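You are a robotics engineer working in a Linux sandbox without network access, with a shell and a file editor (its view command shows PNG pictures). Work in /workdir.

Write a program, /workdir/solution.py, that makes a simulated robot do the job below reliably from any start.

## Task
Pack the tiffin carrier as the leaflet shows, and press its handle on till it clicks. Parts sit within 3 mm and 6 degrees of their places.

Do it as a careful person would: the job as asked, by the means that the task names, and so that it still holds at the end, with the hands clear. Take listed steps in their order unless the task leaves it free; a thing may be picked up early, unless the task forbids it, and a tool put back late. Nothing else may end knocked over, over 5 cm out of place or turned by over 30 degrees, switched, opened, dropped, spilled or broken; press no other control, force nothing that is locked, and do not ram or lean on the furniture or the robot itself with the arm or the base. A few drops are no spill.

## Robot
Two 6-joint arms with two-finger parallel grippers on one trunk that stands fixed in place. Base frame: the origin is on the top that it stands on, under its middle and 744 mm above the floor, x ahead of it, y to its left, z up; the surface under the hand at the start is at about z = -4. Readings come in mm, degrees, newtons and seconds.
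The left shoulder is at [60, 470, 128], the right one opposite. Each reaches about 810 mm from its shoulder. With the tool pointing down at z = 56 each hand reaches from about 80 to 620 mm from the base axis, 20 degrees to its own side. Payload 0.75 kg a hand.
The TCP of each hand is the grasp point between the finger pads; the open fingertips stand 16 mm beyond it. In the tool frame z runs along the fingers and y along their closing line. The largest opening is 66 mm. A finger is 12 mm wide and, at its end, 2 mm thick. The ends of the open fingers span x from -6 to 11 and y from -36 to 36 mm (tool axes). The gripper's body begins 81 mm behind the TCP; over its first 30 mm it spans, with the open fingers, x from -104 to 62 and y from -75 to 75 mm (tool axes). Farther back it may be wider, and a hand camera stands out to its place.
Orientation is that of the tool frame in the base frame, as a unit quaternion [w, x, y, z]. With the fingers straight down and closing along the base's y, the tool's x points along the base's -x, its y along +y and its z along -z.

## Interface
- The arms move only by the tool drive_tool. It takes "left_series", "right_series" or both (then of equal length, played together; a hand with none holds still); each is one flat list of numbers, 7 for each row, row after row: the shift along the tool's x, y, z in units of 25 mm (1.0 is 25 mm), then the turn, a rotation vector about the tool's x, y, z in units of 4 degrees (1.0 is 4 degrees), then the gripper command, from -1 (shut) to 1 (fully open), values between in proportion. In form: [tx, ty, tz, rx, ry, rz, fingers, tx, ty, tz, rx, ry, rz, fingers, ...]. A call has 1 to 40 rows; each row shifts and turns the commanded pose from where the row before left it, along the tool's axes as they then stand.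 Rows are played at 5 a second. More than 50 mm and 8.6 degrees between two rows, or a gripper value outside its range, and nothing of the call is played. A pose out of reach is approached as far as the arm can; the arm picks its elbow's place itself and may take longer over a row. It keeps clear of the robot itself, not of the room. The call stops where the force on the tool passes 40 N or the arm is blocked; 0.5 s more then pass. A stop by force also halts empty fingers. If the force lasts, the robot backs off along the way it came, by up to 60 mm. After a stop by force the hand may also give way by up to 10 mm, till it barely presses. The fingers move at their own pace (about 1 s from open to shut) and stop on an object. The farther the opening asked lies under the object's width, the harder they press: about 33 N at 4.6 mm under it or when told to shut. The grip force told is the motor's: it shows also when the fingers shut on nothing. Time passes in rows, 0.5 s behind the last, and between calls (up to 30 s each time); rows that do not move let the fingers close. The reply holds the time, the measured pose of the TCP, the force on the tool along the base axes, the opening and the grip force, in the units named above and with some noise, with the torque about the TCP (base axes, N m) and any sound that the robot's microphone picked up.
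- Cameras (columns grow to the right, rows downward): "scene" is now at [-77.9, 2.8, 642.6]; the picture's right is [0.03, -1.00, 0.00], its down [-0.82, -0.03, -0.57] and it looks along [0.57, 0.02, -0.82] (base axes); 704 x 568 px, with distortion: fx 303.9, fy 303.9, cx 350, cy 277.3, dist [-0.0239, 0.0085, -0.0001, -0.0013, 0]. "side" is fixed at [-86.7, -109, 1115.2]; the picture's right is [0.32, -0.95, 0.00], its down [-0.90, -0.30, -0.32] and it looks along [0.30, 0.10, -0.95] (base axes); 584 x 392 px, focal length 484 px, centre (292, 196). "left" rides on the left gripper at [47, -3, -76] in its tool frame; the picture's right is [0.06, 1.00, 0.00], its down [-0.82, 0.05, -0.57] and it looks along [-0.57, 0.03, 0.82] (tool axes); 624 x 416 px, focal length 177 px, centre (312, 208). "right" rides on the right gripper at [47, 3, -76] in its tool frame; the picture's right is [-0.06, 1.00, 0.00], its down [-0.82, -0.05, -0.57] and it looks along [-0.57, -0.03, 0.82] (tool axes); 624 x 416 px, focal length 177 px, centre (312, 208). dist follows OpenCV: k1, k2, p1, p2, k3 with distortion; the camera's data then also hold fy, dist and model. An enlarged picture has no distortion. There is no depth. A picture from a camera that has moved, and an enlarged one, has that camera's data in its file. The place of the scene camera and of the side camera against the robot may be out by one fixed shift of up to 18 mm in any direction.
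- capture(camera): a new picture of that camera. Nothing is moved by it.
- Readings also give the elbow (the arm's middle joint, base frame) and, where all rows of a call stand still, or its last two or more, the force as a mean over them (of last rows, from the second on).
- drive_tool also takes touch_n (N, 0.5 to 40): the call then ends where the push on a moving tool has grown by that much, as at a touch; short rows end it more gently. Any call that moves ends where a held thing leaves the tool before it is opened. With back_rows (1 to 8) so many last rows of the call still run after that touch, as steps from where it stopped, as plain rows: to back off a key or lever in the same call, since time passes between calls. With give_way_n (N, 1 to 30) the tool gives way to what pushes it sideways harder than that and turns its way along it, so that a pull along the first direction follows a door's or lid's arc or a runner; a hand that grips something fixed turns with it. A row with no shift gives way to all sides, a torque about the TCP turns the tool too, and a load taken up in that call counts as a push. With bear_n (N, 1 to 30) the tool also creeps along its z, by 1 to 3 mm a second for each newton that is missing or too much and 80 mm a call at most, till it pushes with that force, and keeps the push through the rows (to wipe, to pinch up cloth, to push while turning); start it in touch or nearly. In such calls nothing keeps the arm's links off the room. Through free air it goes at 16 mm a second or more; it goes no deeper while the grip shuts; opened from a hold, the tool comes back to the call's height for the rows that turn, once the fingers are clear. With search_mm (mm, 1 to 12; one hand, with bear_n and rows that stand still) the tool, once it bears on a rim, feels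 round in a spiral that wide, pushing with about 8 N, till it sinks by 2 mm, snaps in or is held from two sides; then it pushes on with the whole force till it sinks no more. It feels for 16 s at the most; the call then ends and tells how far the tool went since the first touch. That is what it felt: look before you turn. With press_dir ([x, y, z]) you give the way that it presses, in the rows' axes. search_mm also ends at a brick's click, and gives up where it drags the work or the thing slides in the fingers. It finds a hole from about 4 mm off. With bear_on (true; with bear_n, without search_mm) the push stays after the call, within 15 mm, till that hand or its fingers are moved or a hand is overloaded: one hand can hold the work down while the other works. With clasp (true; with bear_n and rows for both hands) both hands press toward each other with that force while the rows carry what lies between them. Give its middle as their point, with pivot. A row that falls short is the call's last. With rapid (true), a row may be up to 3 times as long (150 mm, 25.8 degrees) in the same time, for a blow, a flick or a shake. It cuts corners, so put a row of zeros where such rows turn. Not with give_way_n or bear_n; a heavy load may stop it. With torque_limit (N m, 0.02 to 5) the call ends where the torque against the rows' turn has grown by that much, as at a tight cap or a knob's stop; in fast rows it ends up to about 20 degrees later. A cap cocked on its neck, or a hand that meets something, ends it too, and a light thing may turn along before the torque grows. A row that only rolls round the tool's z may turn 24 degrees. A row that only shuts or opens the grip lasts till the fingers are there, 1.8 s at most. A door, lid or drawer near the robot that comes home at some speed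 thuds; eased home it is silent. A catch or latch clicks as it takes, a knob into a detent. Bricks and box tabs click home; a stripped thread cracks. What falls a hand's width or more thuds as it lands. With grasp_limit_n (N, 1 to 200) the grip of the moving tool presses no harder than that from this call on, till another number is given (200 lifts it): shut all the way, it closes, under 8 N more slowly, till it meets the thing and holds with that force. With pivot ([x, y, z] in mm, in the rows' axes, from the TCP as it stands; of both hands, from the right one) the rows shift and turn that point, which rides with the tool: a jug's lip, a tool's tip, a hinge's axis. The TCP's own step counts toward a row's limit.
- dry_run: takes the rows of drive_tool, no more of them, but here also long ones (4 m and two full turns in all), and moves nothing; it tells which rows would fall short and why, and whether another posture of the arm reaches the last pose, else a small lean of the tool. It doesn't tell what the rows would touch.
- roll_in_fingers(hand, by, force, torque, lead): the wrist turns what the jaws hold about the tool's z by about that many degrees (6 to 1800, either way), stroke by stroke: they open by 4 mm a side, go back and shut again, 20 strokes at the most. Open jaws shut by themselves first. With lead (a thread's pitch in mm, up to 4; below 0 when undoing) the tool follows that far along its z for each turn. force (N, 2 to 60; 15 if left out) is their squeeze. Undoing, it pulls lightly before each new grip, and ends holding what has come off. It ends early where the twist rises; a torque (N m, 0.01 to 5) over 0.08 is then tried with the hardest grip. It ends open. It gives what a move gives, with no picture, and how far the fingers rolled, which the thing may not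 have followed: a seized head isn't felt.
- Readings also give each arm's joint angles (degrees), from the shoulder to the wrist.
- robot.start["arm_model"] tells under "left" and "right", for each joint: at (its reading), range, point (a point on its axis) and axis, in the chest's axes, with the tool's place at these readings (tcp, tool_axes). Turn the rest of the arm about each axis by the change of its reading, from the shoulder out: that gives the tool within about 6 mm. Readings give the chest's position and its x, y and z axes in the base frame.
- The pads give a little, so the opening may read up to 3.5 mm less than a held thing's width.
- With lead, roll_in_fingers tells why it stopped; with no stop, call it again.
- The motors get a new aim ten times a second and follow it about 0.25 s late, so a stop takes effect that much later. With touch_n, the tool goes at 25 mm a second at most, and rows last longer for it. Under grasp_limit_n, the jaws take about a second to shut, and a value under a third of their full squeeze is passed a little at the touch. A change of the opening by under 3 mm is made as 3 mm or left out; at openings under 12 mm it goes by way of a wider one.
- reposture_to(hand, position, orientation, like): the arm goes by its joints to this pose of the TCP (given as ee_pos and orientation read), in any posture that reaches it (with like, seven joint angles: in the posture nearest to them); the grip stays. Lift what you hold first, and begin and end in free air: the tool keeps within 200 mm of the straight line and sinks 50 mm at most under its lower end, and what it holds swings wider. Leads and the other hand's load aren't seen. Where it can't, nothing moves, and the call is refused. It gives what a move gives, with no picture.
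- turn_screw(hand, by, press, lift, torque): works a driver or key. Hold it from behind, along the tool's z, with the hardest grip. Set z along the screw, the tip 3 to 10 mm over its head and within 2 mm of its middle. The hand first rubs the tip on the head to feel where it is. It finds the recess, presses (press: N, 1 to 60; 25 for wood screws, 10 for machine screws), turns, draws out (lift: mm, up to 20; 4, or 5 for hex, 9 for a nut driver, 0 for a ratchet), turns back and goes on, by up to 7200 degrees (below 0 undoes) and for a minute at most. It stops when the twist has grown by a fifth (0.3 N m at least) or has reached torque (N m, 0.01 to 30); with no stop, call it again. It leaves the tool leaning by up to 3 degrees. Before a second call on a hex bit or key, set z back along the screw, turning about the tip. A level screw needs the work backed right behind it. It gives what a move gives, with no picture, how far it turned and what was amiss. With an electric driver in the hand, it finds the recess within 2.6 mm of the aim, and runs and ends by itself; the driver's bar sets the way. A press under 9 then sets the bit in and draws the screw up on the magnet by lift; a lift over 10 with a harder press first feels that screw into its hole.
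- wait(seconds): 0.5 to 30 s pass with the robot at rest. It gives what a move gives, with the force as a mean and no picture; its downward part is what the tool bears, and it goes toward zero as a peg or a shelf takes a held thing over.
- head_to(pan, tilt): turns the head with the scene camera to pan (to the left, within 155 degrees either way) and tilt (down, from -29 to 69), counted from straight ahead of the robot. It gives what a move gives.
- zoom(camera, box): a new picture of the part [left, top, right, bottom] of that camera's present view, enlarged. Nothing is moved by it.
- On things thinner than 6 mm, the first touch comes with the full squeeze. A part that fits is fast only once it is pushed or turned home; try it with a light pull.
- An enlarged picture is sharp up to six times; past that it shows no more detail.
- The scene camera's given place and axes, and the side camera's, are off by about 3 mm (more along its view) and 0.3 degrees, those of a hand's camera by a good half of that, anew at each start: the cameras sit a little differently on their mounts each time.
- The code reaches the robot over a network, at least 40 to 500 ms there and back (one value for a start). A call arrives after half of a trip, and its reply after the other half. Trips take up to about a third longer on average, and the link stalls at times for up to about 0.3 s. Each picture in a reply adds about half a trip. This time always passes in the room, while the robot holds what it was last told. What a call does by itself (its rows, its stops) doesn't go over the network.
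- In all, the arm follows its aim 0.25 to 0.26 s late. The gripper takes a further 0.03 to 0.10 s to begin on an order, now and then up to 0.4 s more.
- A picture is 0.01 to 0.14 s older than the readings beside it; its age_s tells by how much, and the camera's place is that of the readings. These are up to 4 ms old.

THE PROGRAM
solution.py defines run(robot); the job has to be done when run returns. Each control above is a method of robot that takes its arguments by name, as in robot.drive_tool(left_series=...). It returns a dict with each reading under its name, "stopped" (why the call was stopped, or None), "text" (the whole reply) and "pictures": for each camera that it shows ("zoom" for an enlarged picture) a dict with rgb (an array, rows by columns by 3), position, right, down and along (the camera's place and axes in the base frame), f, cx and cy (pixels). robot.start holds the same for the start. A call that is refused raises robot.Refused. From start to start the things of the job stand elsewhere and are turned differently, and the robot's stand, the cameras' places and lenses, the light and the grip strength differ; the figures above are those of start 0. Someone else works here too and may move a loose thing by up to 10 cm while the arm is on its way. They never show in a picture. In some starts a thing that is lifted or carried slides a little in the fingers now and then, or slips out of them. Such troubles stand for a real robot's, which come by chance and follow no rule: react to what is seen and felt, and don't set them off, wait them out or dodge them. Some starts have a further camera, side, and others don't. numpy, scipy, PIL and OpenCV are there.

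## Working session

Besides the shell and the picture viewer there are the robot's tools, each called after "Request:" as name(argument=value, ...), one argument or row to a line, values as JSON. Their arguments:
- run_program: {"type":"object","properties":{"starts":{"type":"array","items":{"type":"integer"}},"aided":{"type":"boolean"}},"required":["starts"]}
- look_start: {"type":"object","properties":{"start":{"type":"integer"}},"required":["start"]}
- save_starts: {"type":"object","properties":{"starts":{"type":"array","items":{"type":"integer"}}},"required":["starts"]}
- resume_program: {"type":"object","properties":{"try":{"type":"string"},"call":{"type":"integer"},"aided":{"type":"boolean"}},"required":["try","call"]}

Start 0 reads:
time_s: 0.0
left_ee_pos: [338.6, 246.5, 237.1]
left_orientation: [-0.004, 0.001, 1.0, 0.004]
left_ft_force: [0.0, -0.2, 1.2]
left_ft_torque: [-0.01, -0.03, 0.01]
left_grip_width: 66.1
left_gripper_force: 0.1
left_joint angles: [38.8, 0.0, 0.0, 88.3, -0.1, 92.4, 38.7]
left_elbow: [107.0, 433.1, 428.0]
right_ee_pos: [286.4, -48.7, 263.2]
right_orientation: [-0.004, 0.0, 1.0, -0.007]
right_ft_force: [-0.2, -0.3, 0.0]
right_ft_torque: [0.03, 0.0, 0.0]
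right_grip_width: 66.1
right_gripper_force: 0.0
right_joint angles: [61.7, 29.6, 0.0, 40.3, 0.0, 111.1, 61.6]
right_elbow: [155.1, -294.0, 359.0]
chest position: [-0.1, 0.0, 127.9]
chest axes: [[1.0, -0.0004, 0.0], [0.0004, 1.0, 0.0], [0.0, 0.0, 1.0]]
head pan, tilt: [1.9, 55.2]
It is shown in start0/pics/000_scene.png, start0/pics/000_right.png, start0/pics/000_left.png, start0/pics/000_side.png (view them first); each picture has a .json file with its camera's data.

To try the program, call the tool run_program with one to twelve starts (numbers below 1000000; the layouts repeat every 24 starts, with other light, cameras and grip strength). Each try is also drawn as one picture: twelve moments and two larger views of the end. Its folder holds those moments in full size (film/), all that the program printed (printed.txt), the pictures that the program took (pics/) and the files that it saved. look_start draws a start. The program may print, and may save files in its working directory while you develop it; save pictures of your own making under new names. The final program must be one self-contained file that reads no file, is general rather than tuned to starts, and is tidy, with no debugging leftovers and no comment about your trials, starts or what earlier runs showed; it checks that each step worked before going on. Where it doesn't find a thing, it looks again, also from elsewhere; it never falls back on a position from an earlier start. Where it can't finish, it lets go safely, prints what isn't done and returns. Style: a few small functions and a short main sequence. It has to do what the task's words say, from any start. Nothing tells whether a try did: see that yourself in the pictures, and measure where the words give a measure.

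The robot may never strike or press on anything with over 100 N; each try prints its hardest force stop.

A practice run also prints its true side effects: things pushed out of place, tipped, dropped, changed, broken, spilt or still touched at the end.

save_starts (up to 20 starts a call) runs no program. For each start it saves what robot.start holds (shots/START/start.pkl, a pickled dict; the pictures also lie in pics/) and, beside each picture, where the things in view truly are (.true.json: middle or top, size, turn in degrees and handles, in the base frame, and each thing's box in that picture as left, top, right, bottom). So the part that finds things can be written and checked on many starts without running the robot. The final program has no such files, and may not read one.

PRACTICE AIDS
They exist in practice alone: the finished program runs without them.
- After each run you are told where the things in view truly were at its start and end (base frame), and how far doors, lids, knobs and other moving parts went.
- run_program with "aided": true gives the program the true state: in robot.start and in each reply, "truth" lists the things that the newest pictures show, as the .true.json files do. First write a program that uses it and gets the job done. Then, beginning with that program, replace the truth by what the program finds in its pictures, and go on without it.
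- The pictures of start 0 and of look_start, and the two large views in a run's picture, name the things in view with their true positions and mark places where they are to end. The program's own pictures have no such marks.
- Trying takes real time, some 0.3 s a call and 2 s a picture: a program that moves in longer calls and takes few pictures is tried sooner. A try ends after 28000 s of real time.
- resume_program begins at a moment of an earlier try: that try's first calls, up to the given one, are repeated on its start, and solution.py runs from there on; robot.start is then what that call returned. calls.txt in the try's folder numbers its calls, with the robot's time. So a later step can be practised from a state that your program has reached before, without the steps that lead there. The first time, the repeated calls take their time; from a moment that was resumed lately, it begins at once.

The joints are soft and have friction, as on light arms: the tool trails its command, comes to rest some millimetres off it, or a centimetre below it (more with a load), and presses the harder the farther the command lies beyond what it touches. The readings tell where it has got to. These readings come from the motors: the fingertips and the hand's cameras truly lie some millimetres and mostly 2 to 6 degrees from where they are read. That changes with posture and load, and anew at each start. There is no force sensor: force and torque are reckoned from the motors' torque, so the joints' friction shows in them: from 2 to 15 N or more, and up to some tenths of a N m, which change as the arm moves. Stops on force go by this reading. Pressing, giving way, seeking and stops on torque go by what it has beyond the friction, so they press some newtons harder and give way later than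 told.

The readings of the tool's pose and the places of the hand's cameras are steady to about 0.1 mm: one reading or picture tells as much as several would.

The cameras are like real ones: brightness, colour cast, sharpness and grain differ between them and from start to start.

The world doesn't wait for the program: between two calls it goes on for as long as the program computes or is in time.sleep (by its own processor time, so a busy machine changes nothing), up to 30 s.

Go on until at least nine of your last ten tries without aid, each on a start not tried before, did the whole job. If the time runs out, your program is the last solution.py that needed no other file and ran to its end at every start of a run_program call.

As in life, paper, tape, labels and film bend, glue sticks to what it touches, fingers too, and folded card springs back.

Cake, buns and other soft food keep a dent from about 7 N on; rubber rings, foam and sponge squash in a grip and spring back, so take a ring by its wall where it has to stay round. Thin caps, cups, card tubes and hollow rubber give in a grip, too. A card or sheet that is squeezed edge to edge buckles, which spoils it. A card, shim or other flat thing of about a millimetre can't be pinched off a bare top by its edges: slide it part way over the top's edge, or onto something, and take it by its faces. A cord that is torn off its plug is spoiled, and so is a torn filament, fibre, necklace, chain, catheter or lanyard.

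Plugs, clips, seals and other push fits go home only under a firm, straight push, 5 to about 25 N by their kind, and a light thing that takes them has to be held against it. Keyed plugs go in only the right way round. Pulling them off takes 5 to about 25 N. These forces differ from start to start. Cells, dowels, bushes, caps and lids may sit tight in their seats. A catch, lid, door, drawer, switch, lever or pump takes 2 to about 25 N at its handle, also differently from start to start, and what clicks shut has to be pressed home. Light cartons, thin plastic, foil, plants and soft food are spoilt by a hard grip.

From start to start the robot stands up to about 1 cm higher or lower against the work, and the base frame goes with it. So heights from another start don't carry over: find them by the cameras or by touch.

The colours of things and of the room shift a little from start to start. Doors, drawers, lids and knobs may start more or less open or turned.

```bash
cd /workdir; ls -laR . | head -50; cat start0/pics/*.json; nproc; free -g; python3 -c "import cv2,scipy,numpy;print(cv2.__version__,scipy.__version__,numpy.__version__)"
```

```text
.:
total 16
drwxr-xr-x  4 agent agent 4096 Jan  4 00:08 .
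drwxr-xr-x 22 root  root  4096 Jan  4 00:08 ..
drwxr-xr-x  2 agent agent 4096 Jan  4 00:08 pics
drwxr-xr-x  3 agent agent 4096 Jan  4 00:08 start0

./pics:
total 8
drwxr-xr-x 2 agent agent 4096 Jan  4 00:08 .
drwxr-xr-x 4 agent agent 4096 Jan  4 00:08 ..

./start0:
total 12
drwxr-xr-x 3 agent agent 4096 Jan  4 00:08 .
drwxr-xr-x 4 agent agent 4096 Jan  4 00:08 ..
drwxr-xr-x 2 agent agent 4096 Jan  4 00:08 pics

./start0/pics:
total 1832
drwxr-xr-x 2 agent agent   4096 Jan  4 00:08 .
drwxr-xr-x 3 agent agent   4096 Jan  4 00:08 ..
-rw-r--r-- 1 agent agent    193 Jan  1  1970 000_left.json
-rw-r--r-- 1 agent agent 425354 Jan  1  1970 000_left.png
-rw-r--r-- 1 agent agent    196 Jan  1  1970 000_right.json
-rw-r--r-- 1 agent agent 399956 Jan  1  1970 000_right.png
-rw-r--r-- 1 agent agent    273 Jan  1  1970 000_scene.json
-rw-r--r-- 1 agent agent 651930 Jan  1  1970 000_scene.png
-rw-r--r-- 1 agent agent    195 Jan  1  1970 000_side.json
-rw-r--r-- 1 agent agent 364721 Jan  1  1970 000_side.png
{"position": [292.3, 242.7, 314.0], "right": [-0.0596, 0.9982, 0.0074], "down": [0.8214, 0.0448, 0.5686], "along": [0.5673, 0.04, -0.8226], "f": 177.1, "cx": 312.0, "cy": 208.0, "age_s": 0.023}{"position": [240.1, -44.9, 340.3], "right": [0.0585, 0.9982, -0.0158], "down": [0.8214, -0.0391, 0.569], "along": [0.5674, -0.0463, -0.8221], "f": 177.1, "cx": 312.0, "cy": 208.0, "age_s": 0.035}{"position": [-77.9, 2.8, 642.6], "right": [0.0332, -0.9994, 0.0], "down": [-0.8206, -0.0272, -0.5708], "along": [0.5705, 0.0189, -0.8211], "f": 303.9, "cx": 350.0, "cy": 277.3, "fy": 303.9, "dist": [-0.0239, 0.0085, -0.0001, -0.0013, 0], "model": "radial", "age_s": 0.029}{"position": [-86.7, -109.0, 1115.2], "right": [0.3182, -0.948, 0.0], "down": [-0.8987, -0.3016, -0.3182], "along": [0.3017, 0.1013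, -0.948], "f": 484.5, "cx": 292.0, "cy": 196.0, "age_s": 0.039}2
               total        used        free      shared  buff/cache   available
Mem:               3           0           3           0           0           3
Swap:              0           0           0
4.12.0 1.16.1 2.3.5
```

View /workdir/start0/pics/000_scene.png

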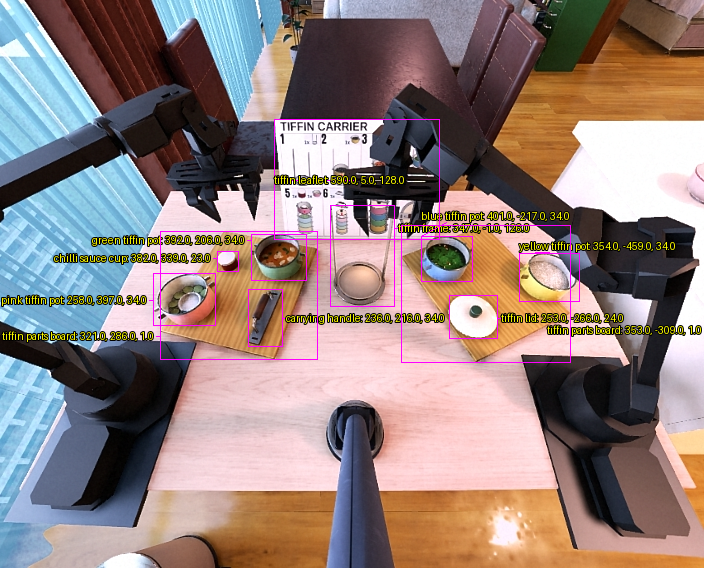

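View /workdir/start0/pics/000_right.png

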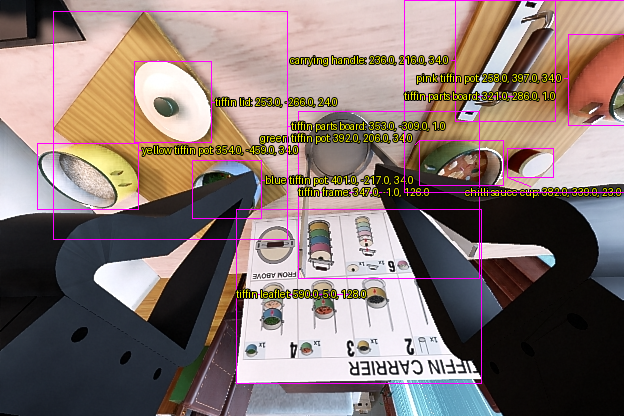

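View /workdir/start0/pics/000_left.png

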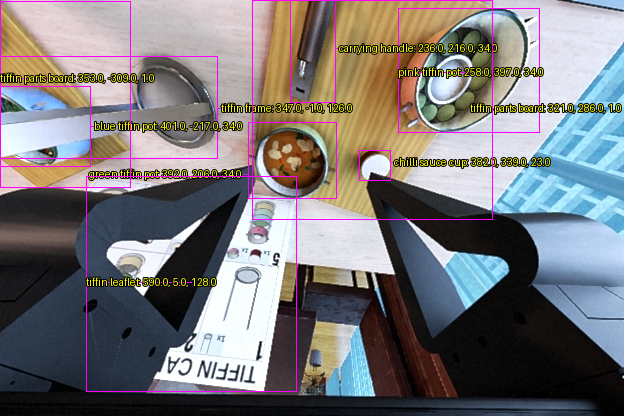

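View /workdir/start0/pics/000_side.png

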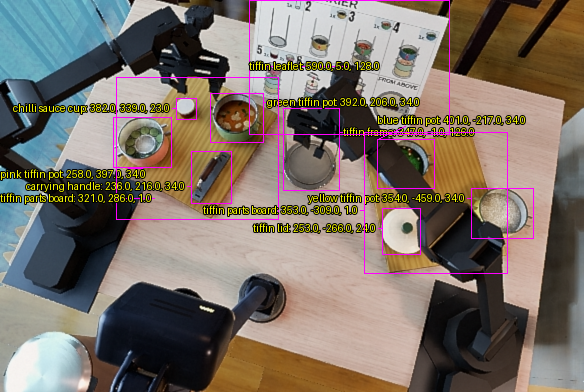

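Request:
save_starts(
  starts=[0,1,2,3,4,5,6,7,8,9,10,11],
)

```text
shots/0: start.pkl, pics/000_scene.true.json, pics/000_right.true.json, pics/000_left.true.json, pics/000_side.true.json
shots/1: start.pkl, pics/000_scene.true.json, pics/000_right.true.json, pics/000_left.true.json, pics/000_side.true.json
shots/2: start.pkl, pics/000_scene.true.json, pics/000_right.true.json, pics/000_left.true.json, pics/000_side.true.json
shots/3: start.pkl, pics/000_scene.true.json, pics/000_right.true.json, pics/000_left.true.json, pics/000_side.true.json
shots/4: start.pkl, pics/000_scene.true.json, pics/000_right.true.json, pics/000_left.true.json, pics/000_side.true.json
shots/5: start.pkl, pics/000_scene.true.json, pics/000_right.true.json, pics/000_left.true.json, pics/000_side.true.json
start 6: the simulator could not run this start; take another
shots/7: start.pkl, pics/000_scene.true.json, pics/000_right.true.json, pics/000_left.true.json, pics/000_side.true.json
shots/8: start.pkl, pics/000_scene.true.json, pics/000_right.true.json, pics/000_left.true.json, pics/000_side.true.json
shots/9: start.pkl, pics/000_scene.true.json, pics/000_right.true.json, pics/000_left.true.json, pics/000_side.true.json
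shots/10: start.pkl, pics/000_scene.true.json, pics/000_right.true.json, pics/000_left.true.json, pics/000_side.true.json
shots/11: start.pkl, pics/000_scene.true.json, pics/000_right.true.json, pics/000_left.true.json, pics/000_side.true.json
```

```bash
cd /workdir; ls -R shots | head -40; cat shots/0/pics/*scene.true.json
```

```text
shots:
0
1
10
11
2
3
4
5
7
8
9

shots/0:
pics
start.pkl

shots/0/pics:
000_left.json
000_left.png
000_left.true.json
000_right.json
000_right.png
000_right.true.json
000_scene.json
000_scene.png
000_scene.true.json
000_side.json
000_side.png
000_side.true.json

shots/1:
pics
start.pkl

shots/1/pics:
000_left.json
000_left.png
000_left.true.json
000_right.json
{"time_s": 0.0, "things": [{"name": "tiffin frame", "centre": [347.0, -1.0, 126.0], "size": [132.0, 132.0, 261.0], "yaw": -82.0, "tilt": 0, "foot_top_z": [-4.0, 257.0], "box": [330, 205, 394, 306]}, {"name": "yellow tiffin pot", "centre": [354.0, -459.0, 34.0], "size": [136.0, 112.0, 57.0], "yaw": -93.0, "tilt": 0, "foot_top_z": [5.0, 63.0], "box": [519, 253, 579, 301]}, {"name": "green tiffin pot", "centre": [392.0, 206.0, 34.0], "size": [136.0, 112.0, 57.0], "yaw": -101.0, "tilt": 0, "foot_top_z": [6.0, 63.0], "box": [251, 234, 306, 280]}, {"name": "blue tiffin pot", "centre": [401.0, -217.0, 34.0], "size": [136.0, 112.0, 57.0], "yaw": -63.0, "tilt": 0, "foot_top_z": [6.0, 63.0], "box": [421, 236, 472, 281]}, {"name": "pink tiffin pot", "centre": [258.0, 397.0, 34.0], "size": [136.0, 112.0, 57.0], "yaw": -45.0, "tilt": 0, "foot_top_z": [6.0, 63.0], "box": [153, 273, 215, 325]}, {"name": "chilli sauce cup", "centre": [382.0, 339.0, 23.0], "size": [44.0, 44.0, 34.0], "yaw": 81.0, "tilt": 0, "foot_top_z": [6.0, 40.0], "box": [217, 251, 238, 271]}, {"name": "tiffin lid", "centre": [253.0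, -266.0, 24.0], "size": [110.0, 110.0, 36.0], "yaw": -154.0, "tilt": 0, "foot_top_z": [6.0, 42.0], "box": [449, 295, 497, 338]}, {"name": "carrying handle", "centre": [236.0, 216.0, 34.0], "size": [140.0, 26.0, 57.0], "yaw": -11.0, "tilt": 0, "foot_top_z": [6.0, 63.0], "box": [248, 289, 282, 346]}, {"name": "tiffin parts board", "centre": [321.0, 286.0, 1.0], "size": [280.0, 320.0, 10.0], "yaw": -101.0, "tilt": 0, "foot_top_z": [-4.0, 6.0], "box": [160, 231, 317, 359]}, {"name": "tiffin leaflet", "centre": [590.0, 5.0, 128.0], "size": [420.0, 193.0, 265.0], "yaw": -88.0, "tilt": 0, "foot_top_z": [-4.0, 261.0], "box": [274, 119, 439, 239]}, {"name": "tiffin parts board", "centre": [353.0, -309.0, 1.0], "size": [280.0, 320.0, 10.0], "yaw": -63.0, "tilt": 0, "foot_top_z": [-4.0, 6.0], "box": [401, 225, 570, 362]}]}
```

```bash
cd /workdir; python3 -c "
import json,glob,pickle
for s in [0,1,2,3,4,5,7,8,9,10,11]:
    print('---',s)
    d=pickle.load(open(f'shots/{s}/start.pkl','rb'))
    print(list(d['pictures'].keys()), d['left_ee_pos'], d['right_ee_pos'], d['head pan, tilt'], d['pictures']['scene']['position'], d['pictures']['scene']['f'], d['pictures']['scene']['rgb'].shape,d['pictures']['left']['f'])
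    for t in json.load(open(f'shots/{s}/pics/000_scene.true.json'))['things']:
        print('  ',t['name'],t['centre'],t['size'],t['yaw'],t['foot_top_z'], {k:v for k,v in t.items() if k not in ('name','centre','size','yaw','foot_top_z','box','tilt')})
d=pickle.load(open(f'shots/0/start.pkl','rb'))
for k,v in d.items():
    if k!='pictures': print(k,':',v)
print({k:v for k,v in d['pictures']['scene'].items() if k!='rgb'})
"
python3 -c "
from PIL import Image
ims=[Image.open(f'/workdir/shots/{s}/pics/000_scene.png') for s in [1,2,3,4,5,7]]
W=Image.new('RGB',(704*3,568*2))
for i,m in enumerate(ims): W.paste(m,(704*(i%3),568*(i//3)))
W.save('/workdir/pics/m.png')"
```

```text
--- 0
['scene', 'right', 'left', 'side'] [338.6, 246.5, 237.1] [286.4, -48.7, 263.2] [1.9, 55.2] [-77.9   2.8 642.6] 303.9 (568, 704, 3) 177.1
   tiffin frame [347.0, -1.0, 126.0] [132.0, 132.0, 261.0] -82.0 [-4.0, 257.0] {}
   yellow tiffin pot [354.0, -459.0, 34.0] [136.0, 112.0, 57.0] -93.0 [5.0, 63.0] {}
   green tiffin pot [392.0, 206.0, 34.0] [136.0, 112.0, 57.0] -101.0 [6.0, 63.0] {}
   blue tiffin pot [401.0, -217.0, 34.0] [136.0, 112.0, 57.0] -63.0 [6.0, 63.0] {}
   pink tiffin pot [258.0, 397.0, 34.0] [136.0, 112.0, 57.0] -45.0 [6.0, 63.0] {}
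   chilli sauce cup [382.0, 339.0, 23.0] [44.0, 44.0, 34.0] 81.0 [6.0, 40.0] {}
   tiffin lid [253.0, -266.0, 24.0] [110.0, 110.0, 36.0] -154.0 [6.0, 42.0] {}
   carrying handle [236.0, 216.0, 34.0] [140.0, 26.0, 57.0] -11.0 [6.0, 63.0] {}
   tiffin parts board [321.0, 286.0, 1.0] [280.0, 320.0, 10.0] -101.0 [-4.0, 6.0] {}
   tiffin leaflet [590.0, 5.0, 128.0] [420.0, 193.0, 265.0] -88.0 [-4.0, 261.0] {}
   tiffin parts board [353.0, -309.0, 1.0] [280.0, 320.0, 10.0] -63.0 [-4.0, 6.0] {}
--- 1
['scene', 'right', 'left', 'side'] [312.0, 279.5, 321.0] [395.5, -470.8, 203.7] [1.0, 51.9] [-73.7   1.5 647.5] 319.2 (568, 704, 3) 177.1
   tiffin frame [380.0, 15.0, 124.0] [132.0, 132.0, 261.0] -91.0 [-7.0, 254.0] {}
   yellow tiffin pot [272.0, -433.0, 32.0] [136.0, 112.0, 57.0] 4.0 [3.0, 60.0] {}
   green tiffin pot [414.0, 226.0, 32.0] [136.0, 112.0, 57.0] -95.0 [3.0, 60.0] {}
   blue tiffin pot [357.0, -154.0, 32.0] [136.0, 112.0, 57.0] -74.0 [3.0, 60.0] {}
   pink tiffin pot [226.0, 434.0, 32.0] [136.0, 112.0, 57.0] 65.0 [3.0, 60.0] {}
   chilli sauce cup [431.0, 391.0, 20.0] [44.0, 44.0, 34.0] -52.0 [3.0, 37.0] {}
   tiffin lid [165.0, -149.0, 18.0] [110.0, 110.0, 36.0] -111.0 [-10.0, 46.0] {}
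   carrying handle [258.0, 221.0, 32.0] [140.0, 26.0, 57.0] -5.0 [3.0, 60.0] {}
   tiffin parts board [363.0, -261.0, -2.0] [280.0, 320.0, 10.0] -72.0 [-7.0, 3.0] {}
   tiffin parts board [336.0, 299.0, -2.0] [280.0, 320.0, 10.0] -95.0 [-7.0, 3.0] {}
   tiffin leaflet [604.0, 38.0, 126.0] [420.0, 193.0, 265.0] -86.0 [-7.0, 259.0] {}
--- 2
['scene', 'right', 'left', 'side'] [309.0, 173.3, 237.4] [278.3, -80.6, 285.8] [1.7, 53.5] [-75.7   2.4 645. ] 330.9 (568, 704, 3) 177.1
   tiffin frame [406.0, -30.0, 127.0] [132.0, 132.0, 261.0] -91.0 [-4.0, 257.0] {}
   yellow tiffin pot [377.0, -430.0, 35.0] [136.0, 112.0, 57.0] 4.0 [6.0, 63.0] {}
   green tiffin pot [439.0, 195.0, 35.0] [136.0, 112.0, 57.0] -101.0 [6.0, 63.0] {}
   blue tiffin pot [420.0, -250.0, 35.0] [136.0, 112.0, 57.0] -75.0 [6.0, 63.0] {}
   pink tiffin pot [235.0, 374.0, 35.0] [136.0, 112.0, 57.0] 29.0 [6.0, 63.0] {}
   chilli sauce cup [425.0, 385.0, 23.0] [44.0, 44.0, 34.0] 7.0 [6.0, 40.0] {}
   tiffin lid [209.0, -298.0, 24.0] [110.0, 110.0, 36.0] 33.0 [6.0, 42.0] {}
   carrying handle [283.0, 205.0, 35.0] [140.0, 26.0, 57.0] -11.0 [6.0, 63.0] {}
   tiffin parts board [368.0, 275.0, 1.0] [280.0, 320.0, 10.0] -101.0 [-4.0, 6.0] {}
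   tiffin parts board [353.0, -330.0, 1.0] [280.0, 320.0, 10.0] -75.0 [-4.0, 6.0] {}
   tiffin leaflet [630.0, -18.0, 129.0] [420.0, 193.0, 265.0] -88.0 [-4.0, 262.0] {}
--- 3
['scene', 'right', 'left', 'side'] [315.2, 162.0, 238.4] [333.1, -119.3, 236.9] [-6.3, 55.8] [-79.2  -8.9 641.7] 319.9 (568, 704, 3) 177.1
   tiffin frame [380.0, -71.0, 127.0] [132.0, 132.0, 261.0] -83.0 [-3.0, 258.0] {}
   yellow tiffin pot [292.0, -484.0, 35.0] [136.0, 112.0, 57.0] 177.0 [7.0, 64.0] {}
   green tiffin pot [450.0, 180.0, 35.0] [136.0, 112.0, 57.0] -109.0 [7.0, 64.0] {}
   blue tiffin pot [433.0, -374.0, 35.0] [136.0, 112.0, 57.0] 99.0 [7.0, 64.0] {}
   pink tiffin pot [337.0, 358.0, 35.0] [136.0, 112.0, 57.0] -109.0 [7.0, 64.0] {}
   chilli sauce cup [493.0, 312.0, 24.0] [44.0, 44.0, 34.0] 168.0 [7.0, 41.0] {}
   tiffin lid [203.0, -255.0, 25.0] [110.0, 110.0, 36.0] 46.0 [7.0, 43.0] {}
   carrying handle [297.0, 213.0, 35.0] [140.0, 26.0, 57.0] -19.0 [7.0, 64.0] {}
   tiffin parts board [391.0, 270.0, 2.0] [280.0, 320.0, 10.0] -109.0 [-3.0, 7.0] {}
   tiffin leaflet [618.0, -61.0, 129.0] [420.0, 193.0, 265.0] -93.0 [-3.0, 262.0] {}
   tiffin parts board [323.0, -367.0, 2.0] [280.0, 320.0, 10.0] -83.0 [-3.0, 7.0] {}
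--- 4
['scene', 'right', 'left', 'side'] [328.7, 132.7, 230.8] [317.7, -157.0, 231.9] [-7.1, 55.3] [-78.6 -10.2 642.5] 340.6 (568, 704, 3) 177.1
   tiffin frame [368.0, -76.0, 121.0] [132.0, 132.0, 261.0] -96.0 [-10.0, 251.0] {}
   yellow tiffin pot [278.0, -471.0, 29.0] [136.0, 112.0, 57.0] 35.0 [0.0, 57.0] {}
   green tiffin pot [395.0, 139.0, 29.0] [136.0, 112.0, 57.0] -95.0 [0.0, 57.0] {}
   blue tiffin pot [417.0, -280.0, 29.0] [136.0, 112.0, 57.0] -75.0 [0.0, 57.0] {}
   pink tiffin pot [273.0, 331.0, 29.0] [136.0, 112.0, 57.0] -24.0 [0.0, 57.0] {}
   chilli sauce cup [402.0, 324.0, 17.0] [44.0, 44.0, 34.0] -170.0 [0.0, 34.0] {}
   tiffin lid [171.0, -279.0, 18.0] [110.0, 110.0, 36.0] -16.0 [0.0, 36.0] {}
   carrying handle [139.0, 22.0, 1.0] [140.0, 26.0, 57.0] 89.0 [-15.0, 17.0] {}
   tiffin parts board [316.0, 211.0, -5.0] [280.0, 320.0, 10.0] -95.0 [-10.0, 0.0] {}
   tiffin parts board [350.0, -359.0, -5.0] [280.0, 320.0, 10.0] -75.0 [-10.0, 0.0] {}
   tiffin leaflet [598.0, -84.0, 123.0] [420.0, 193.0, 265.0] -88.0 [-10.0, 256.0] {}
--- 5
['scene', 'right', 'left', 'side'] [314.9, 162.5, 259.6] [332.5, -121.2, 236.0] [-9.9, 53.9] [-77.4 -14.4 644.4] 301.0 (568, 704, 3) 177.1
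   tiffin frame [371.0, -80.0, 126.0] [132.0, 132.0, 261.0] -91.0 [-5.0, 256.0] {}
   yellow tiffin pot [248.0, -477.0, 34.0] [136.0, 112.0, 57.0] -65.0 [5.0, 62.0] {}
   green tiffin pot [451.0, 145.0, 34.0] [136.0, 112.0, 57.0] -104.0 [5.0, 62.0] {}
   blue tiffin pot [410.0, -371.0, 34.0] [136.0, 112.0, 57.0] 140.0 [5.0, 62.0] {}
   pink tiffin pot [535.0, 317.0, 34.0] [136.0, 112.0, 57.0] -89.0 [5.0, 62.0] {}
   chilli sauce cup [490.0, 2.0, 12.0] [44.0, 44.0, 34.0] -87.0 [-5.0, 29.0] {}
   tiffin lid [200.0, -252.0, 23.0] [110.0, 110.0, 36.0] 13.0 [5.0, 41.0] {}
   carrying handle [296.0, 163.0, 34.0] [140.0, 26.0, 57.0] -14.0 [5.0, 62.0] {}
   tiffin parts board [384.0, 228.0, 0.0] [280.0, 320.0, 10.0] -104.0 [-5.0, 5.0] {}
   tiffin leaflet [621.0, -85.0, 128.0] [420.0, 193.0, 265.0] -91.0 [-5.0, 261.0] {}
   tiffin parts board [351.0, -348.0, 0.0] [280.0, 320.0, 10.0] -80.0 [-5.0, 5.0] {}
--- 7
['scene', 'right', 'left', 'side'] [308.8, 373.1, 294.4] [396.3, -469.7, 289.4] [8.2, 57.2] [-81.4  11.3 639.7] 382.2 (568, 704, 3) 177.1
   tiffin frame [393.0, 67.0, 123.0] [132.0, 132.0, 261.0] -73.0 [-8.0, 253.0] {}
   yellow tiffin pot [274.0, -378.0, 31.0] [136.0, 112.0, 57.0] -98.0 [2.0, 59.0] {}
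   green tiffin pot [391.0, 307.0, 31.0] [136.0, 112.0, 57.0] -105.0 [2.0, 59.0] {}
   blue tiffin pot [469.0, -260.0, 31.0] [136.0, 112.0, 57.0] -136.0 [2.0, 59.0] {}
   pink tiffin pot [234.0, 530.0, 31.0] [136.0, 112.0, 57.0] -140.0 [2.0, 59.0] {}
   chilli sauce cup [388.0, 467.0, 19.0] [44.0, 44.0, 34.0] -50.0 [2.0, 36.0] {}
   tiffin lid [202.0, -150.0, 20.0] [110.0, 110.0, 36.0] -95.0 [2.0, 38.0] {}
   carrying handle [236.0, 328.0, 31.0] [140.0, 26.0, 57.0] -15.0 [2.0, 59.0] {}
   tiffin parts board [326.0, 392.0, -3.0] [280.0, 320.0, 10.0] -105.0 [-8.0, 2.0] {}
   tiffin parts board [377.0, -209.0, -3.0] [280.0, 320.0, 10.0] -72.0 [-8.0, 2.0] {}
   tiffin leaflet [601.0, 132.0, 125.0] [420.0, 193.0, 265.0] -83.0 [-8.0, 258.0] {}
--- 8
['scene', 'right', 'left', 'side'] [347.4, 304.3, 287.7] [395.9, -469.8, 204.4] [2.2, 59.7] [-84.    2.9 636.4] 289.3 (568, 704, 3) 177.1
   tiffin frame [371.0, 50.0, 124.0] [132.0, 132.0, 261.0] -90.0 [-7.0, 254.0] {}
   yellow tiffin pot [284.0, -353.0, 32.0] [136.0, 112.0, 57.0] 137.0 [3.0, 60.0] {}
   green tiffin pot [434.0, 267.0, 32.0] [136.0, 112.0, 57.0] -101.0 [3.0, 60.0] {}
   blue tiffin pot [405.0, -170.0, 32.0] [136.0, 112.0, 57.0] -91.0 [3.0, 60.0] {}
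   pink tiffin pot [371.0, 454.0, 32.0] [136.0, 112.0, 57.0] -10.0 [3.0, 60.0] {}
   chilli sauce cup [477.0, 427.0, 20.0] [44.0, 44.0, 34.0] -7.0 [3.0, 37.0] {}
   tiffin lid [166.0, -117.0, 21.0] [110.0, 110.0, 36.0] 24.0 [3.0, 39.0] {}
   carrying handle [278.0, 277.0, 32.0] [140.0, 26.0, 57.0] -11.0 [3.0, 60.0] {}
   tiffin parts board [363.0, 347.0, -2.0] [280.0, 320.0, 10.0] -101.0 [-7.0, 3.0] {}
   tiffin parts board [319.0, -228.0, -2.0] [280.0, 320.0, 10.0] -91.0 [-7.0, 3.0] {}
   tiffin leaflet [609.0, 42.0, 126.0] [420.0, 193.0, 265.0] -94.0 [-7.0, 258.0] {}
--- 9
['scene', 'right', 'left', 'side'] [286.6, 209.8, 284.7] [385.7, -634.6, 226.9] [1.0, 51.1] [-72.7   1.4 648.7] 329.8 (568, 704, 3) 177.1
   tiffin frame [347.0, 16.0, 128.0] [132.0, 132.0, 261.0] -92.0 [-2.0, 259.0] {}
   yellow tiffin pot [266.0, -389.0, 36.0] [136.0, 112.0, 57.0] -84.0 [8.0, 65.0] {}
   green tiffin pot [403.0, 212.0, 36.0] [136.0, 112.0, 57.0] -101.0 [8.0, 65.0] {}
   blue tiffin pot [402.0, -368.0, 36.0] [136.0, 112.0, 57.0] 92.0 [8.0, 65.0] {}
   pink tiffin pot [320.0, 413.0, 36.0] [136.0, 112.0, 57.0] -96.0 [8.0, 65.0] {}
   chilli sauce cup [422.0, 398.0, 25.0] [44.0, 44.0, 34.0] -86.0 [8.0, 42.0] {}
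   tiffin lid [188.0, -196.0, 26.0] [110.0, 110.0, 36.0] 128.0 [8.0, 44.0] {}
   carrying handle [247.0, 223.0, 36.0] [140.0, 26.0, 57.0] -11.0 [8.0, 65.0] {}
   tiffin parts board [332.0, 293.0, 3.0] [280.0, 320.0, 10.0] -101.0 [-2.0, 8.0] {}
   tiffin leaflet [602.0, 50.0, 130.0] [420.0, 193.0, 265.0] -88.0 [-2.0, 263.0] {}
   tiffin parts board [337.0, -301.0, 3.0] [280.0, 320.0, 10.0] -84.0 [-2.0, 8.0] {}
--- 10
['scene', 'right', 'left', 'side'] [344.1, 281.0, 239.3] [395.2, -469.7, 203.9] [10.1, 54.6] [-78.4  14.6 643.5] 317.7 (568, 704, 3) 177.1
   tiffin frame [376.0, 60.0, 129.0] [132.0, 132.0, 261.0] -70.0 [-2.0, 259.0] {}
   yellow tiffin pot [427.0, -310.0, 37.0] [136.0, 112.0, 57.0] -164.0 [8.0, 65.0] {}
   green tiffin pot [415.0, 290.0, 37.0] [136.0, 112.0, 57.0] -102.0 [8.0, 65.0] {}
   blue tiffin pot [431.0, -158.0, 37.0] [136.0, 112.0, 57.0] -75.0 [8.0, 65.0] {}
   pink tiffin pot [295.0, 497.0, 37.0] [136.0, 112.0, 57.0] 83.0 [8.0, 65.0] {}
   chilli sauce cup [496.0, 438.0, 25.0] [44.0, 44.0, 34.0] -76.0 [8.0, 42.0] {}
   tiffin lid [221.0, -257.0, 26.0] [110.0, 110.0, 36.0] 113.0 [8.0, 44.0] {}
   carrying handle [259.0, 302.0, 37.0] [140.0, 26.0, 57.0] -12.0 [8.0, 65.0] {}
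   tiffin parts board [345.0, 371.0, 3.0] [280.0, 320.0, 10.0] -102.0 [-2.0, 8.0] {}
   tiffin parts board [365.0, -238.0, 3.0] [280.0, 320.0, 10.0] -75.0 [-2.0, 8.0] {}
   tiffin leaflet [608.0, 96.0, 131.0] [420.0, 193.0, 265.0] -90.0 [-2.0, 264.0] {}
--- 11
['scene', 'right', 'left', 'side'] [327.9, 134.0, 232.3] [273.2, -97.8, 231.8] [-8.5, 55.6] [-79.2 -12.  642. ] 290.1 (568, 704, 3) 177.1
   tiffin frame [355.0, -95.0, 122.0] [132.0, 132.0, 261.0] -97.0 [-9.0, 252.0] {}
   yellow tiffin pot [254.0, -498.0, 30.0] [136.0, 112.0, 57.0] 49.0 [1.0, 58.0] {}
   green tiffin pot [401.0, 122.0, 30.0] [136.0, 112.0, 57.0] -101.0 [1.0, 58.0] {}
   blue tiffin pot [392.0, -299.0, 30.0] [136.0, 112.0, 57.0] -82.0 [1.0, 58.0] {}
   pink tiffin pot [238.0, 319.0, 30.0] [136.0, 112.0, 57.0] 71.0 [1.0, 58.0] {}
   chilli sauce cup [398.0, 239.0, 18.0] [44.0, 44.0, 34.0] -124.0 [1.0, 35.0] {}
   tiffin lid [220.0, -307.0, 19.0] [110.0, 110.0, 36.0] 167.0 [1.0, 37.0] {}
   carrying handle [245.0, 131.0, 30.0] [140.0, 26.0, 57.0] -11.0 [1.0, 58.0] {}
   tiffin parts board [329.0, 202.0, -4.0] [280.0, 320.0, 10.0] -101.0 [-9.0, 1.0] {}
   tiffin leaflet [589.0, -66.0, 124.0] [420.0, 193.0, 265.0] -89.0 [-9.0, 256.0] {}
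   tiffin parts board [317.0, -371.0, -4.0] [280.0, 320.0, 10.0] -82.0 [-9.0, 1.0] {}
stopped : None
text : time_s: 0.0
left_ee_pos: [338.6, 246.5, 237.1]
left_orientation: [-0.004, 0.001, 1.0, 0.004]
left_ft_force: [0.0, -0.2, 1.2]
left_ft_torque: [-0.01, -0.03, 0.01]
left_grip_width: 66.1
left_gripper_force: 0.1
left_joint angles: [38.8, 0.0, 0.0, 88.3, -0.1, 92.4, 38.7]
left_elbow: [107.0, 433.1, 428.0]
right_ee_pos: [286.4, -48.7, 263.2]
right_orientation: [-0.004, 0.0, 1.0, -0.007]
right_ft_force: [-0.2, -0.3, 0.0]
right_ft_torque: [0.03, 0.0, 0.0]
right_grip_width: 66.1
right_gripper_force: 0.0
right_joint angles: [61.7, 29.6, 0.0, 40.3, 0.0, 111.1, 61.6]
right_elbow: [155.1, -294.0, 359.0]
chest position: [-0.1, 0.0, 127.9]
chest axes: [[1.0, -0.0004, 0.0], [0.0004, 1.0, 0.0], [0.0, 0.0, 1.0]]
head pan, tilt: [1.9, 55.2]
time_s : 0.0
left_ee_pos : [338.6, 246.5, 237.1]
left_orientation : [-0.004, 0.001, 1.0, 0.004]
left_ft_force : [0.0, -0.2, 1.2]
left_ft_torque : [-0.01, -0.03, 0.01]
left_grip_width : 66.1
left_gripper_force : 0.1
left_joint angles : [38.8, 0.0, 0.0, 88.3, -0.1, 92.4, 38.7]
left_elbow : [107.0, 433.1, 428.0]
right_ee_pos : [286.4, -48.7, 263.2]
right_orientation : [-0.004, 0.0, 1.0, -0.007]
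right_ft_force : [-0.2, -0.3, 0.0]
right_ft_torque : [0.03, 0.0, 0.0]
right_grip_width : 66.1
right_gripper_force : 0.0
right_joint angles : [61.7, 29.6, 0.0, 40.3, 0.0, 111.1, 61.6]
right_elbow : [155.1, -294.0, 359.0]
chest position : [-0.1, 0.0, 127.9]
chest axes : [[1.0, -0.0004, 0.0], [0.0004, 1.0, 0.0], [0.0, 0.0, 1.0]]
head pan, tilt : [1.9, 55.2]
arm_model : {'left': {'at': [38.8, -0.02, 0.0, 88.3, -0.09, 92.36, 38.71], 'range': [[-175.0, 175.0], [-104.0, 70.0], [0.0, 0.0], [2.0, 178.0], [-175.0, 175.0], [-105.0, 126.0], [-175.0, 175.0]], 'point': [[60.0, 470.0, -48.0], [60.0, 470.0, 0.0], [60.0, 470.0, 0.0], [106.3, 432.7, 300.1], [262.1, 307.5, 306.0], [340.0, 244.8, 309.0], [339.2, 245.7, 204.3]], 'axis': [[0.0, 0.0, -1.0], [0.6266, 0.7794, 0.0], [0.0, 0.0, 0.0], [0.6266, 0.7794, 0.0], [-0.779, 0.6263, -0.03], [0.6266, 0.7794, 0.0015], [0.0078, -0.0082, 0.9999]], 'slides': [False, False, False, False, False, False, False], 'tcp': [338.6, 246.5, 109.3], 'tool_axes': [[-1.0, 0.0006, 0.007], [0.0007, 1.0, 0.0082], [-0.007, 0.0082, -0.9999]]}, 'right': {'at': [61.75, 29.59, 0.0, 40.26, 0.02, 111.07, 61.64], 'range': [[-175.0, 175.0], [-104.0, 70.0], [0.0, 0.0], [2.0, 178.0], [-175.0, 175.0], [-105.0, 126.0], [-175.0, 175.0]], 'point': [[60.0, -470.0, -48.0], [60.0, -470.0, 0.0], [60.0, -470.0, 0.0], [154.6, -293.9, 231.5], [243.5, -128.5, 300.4], [288.0, -45.8, 334.8], [287.1, -47.3, 230.1]], 'axis': [[0.0, 0.0, 1.0], [-0.8809, 0.4734, 0.0], [0.0, 0.0, 0.0], [-0.8809, 0.4734, 0.0], [0.4444, 0.827, 0.3444], [-0.8809, 0.4733, 0.0003], [-0.0079, -0.0141, -0.9999]], 'slides': [False, False, False, False, False, False, False], 'tcp': [286.5, -48.6, 135.1], 'tool_axes': [[-1.0, -0.0012, 0.0071], [-0.0013, 0.9999, -0.0141], [-0.0071, -0.0141, -0.9999]]}}
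{'position': array([-77.9,   2.8, 642.6]), 'right': array([ 0.0332, -0.9994,  0.    ]), 'down': array([-0.8206, -0.0272, -0.5708]), 'along': array([ 0.5705,  0.0189, -0.8211]), 'f': 303.9, 'cx': 350.0, 'cy': 277.3, 'fy': 303.9, 'dist': array([-0.0239,  0.0085, -0.0001, -0.0013,  0.    ]), 'model': 'radial', 'age_s': 0.029}
```

View /workdir/pics/m.png

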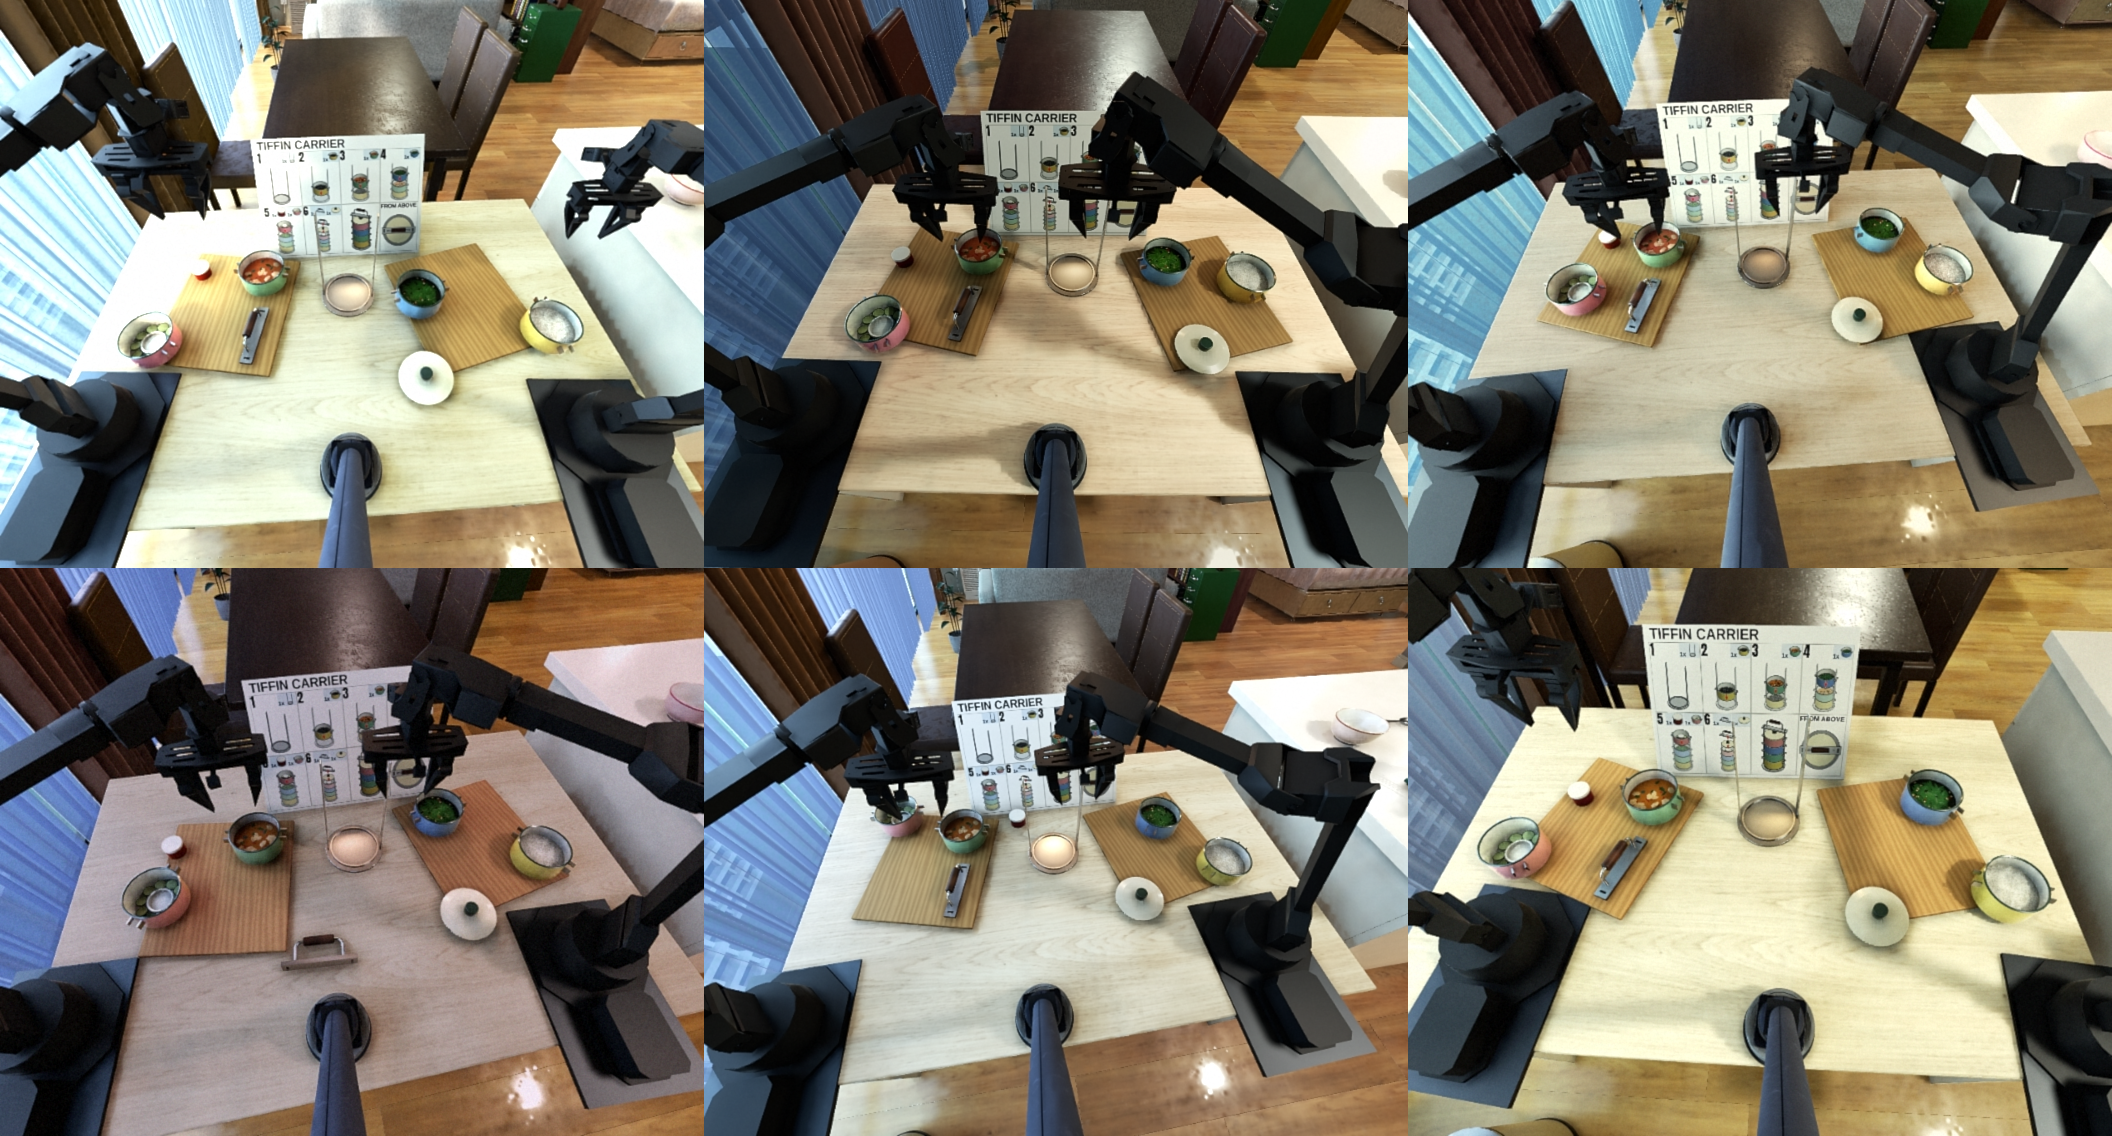

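Request:
save_starts(
  starts=[12,13,14,15,16,17,18,19,20,21,22,23,30,28,25,29],
)

```text
shots/12: start.pkl, pics/000_scene.true.json, pics/000_right.true.json, pics/000_left.true.json, pics/000_side.true.json
shots/13: start.pkl, pics/000_scene.true.json, pics/000_right.true.json, pics/000_left.true.json, pics/000_side.true.json
shots/14: start.pkl, pics/000_scene.true.json, pics/000_right.true.json, pics/000_left.true.json, pics/000_side.true.json
shots/15: start.pkl, pics/000_scene.true.json, pics/000_right.true.json, pics/000_left.true.json, pics/000_side.true.json
shots/16: start.pkl, pics/000_scene.true.json, pics/000_right.true.json, pics/000_left.true.json, pics/000_side.true.json
shots/17: start.pkl, pics/000_scene.true.json, pics/000_right.true.json, pics/000_left.true.json, pics/000_side.true.json
shots/18: start.pkl, pics/000_scene.true.json, pics/000_right.true.json, pics/000_left.true.json, pics/000_side.true.json
shots/19: start.pkl, pics/000_scene.true.json, pics/000_right.true.json, pics/000_left.true.json, pics/000_side.true.json
shots/20: start.pkl, pics/000_scene.true.json, pics/000_right.true.json, pics/000_left.true.json, pics/000_side.true.json
start 21: the simulator could not run this start; take another
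shots/22: start.pkl, pics/000_scene.true.json, pics/000_right.true.json, pics/000_left.true.json, pics/000_side.true.json
shots/23: start.pkl, pics/000_scene.true.json, pics/000_right.true.json, pics/000_left.true.json, pics/000_side.true.json
shots/30: start.pkl, pics/000_scene.true.json, pics/000_right.true.json, pics/000_left.true.json, pics/000_side.true.json
shots/28: start.pkl, pics/000_scene.true.json, pics/000_right.true.json, pics/000_left.true.json, pics/000_side.true.json
shots/25: start.pkl, pics/000_scene.true.json, pics/000_right.true.json, pics/000_left.true.json, pics/000_side.true.json
shots/29: start.pkl, pics/000_scene.true.json, pics/000_right.true.json, pics/000_left.true.json, pics/000_side.true.json
```

```bash
cd /workdir; cat > solution.py <<'E'
import numpy as np
def run(robot):
    tr=robot.start['truth']
    print(tr)
    r=robot.capture(camera='scene')
    print(r.keys()); print(r['text'])
    tr=r['truth']
    print(tr)
    r=robot.zoom(camera='scene',box=[245,125,430,265])
    print(r['text'], {k:v for k,v in r['pictures']['zoom'].items() if k!='rgb'})
    for b in ([245,140,345,210],[330,140,430,210],[255,195,345,262],[335,195,425,262],[305,170,395,325],[230,240,300,300],[110,305,190,375],[385,265,455,325],[510,290,595,360],[220,300,290,370],[390,345,465,410],[180,250,225,290]):
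        r=robot.zoom(camera='scene',box=b)
        print(r['time_s'] if 'time_s' in r else None, r['pictures']['zoom']['rgb'].shape)
E
```

```text
(no output)
```

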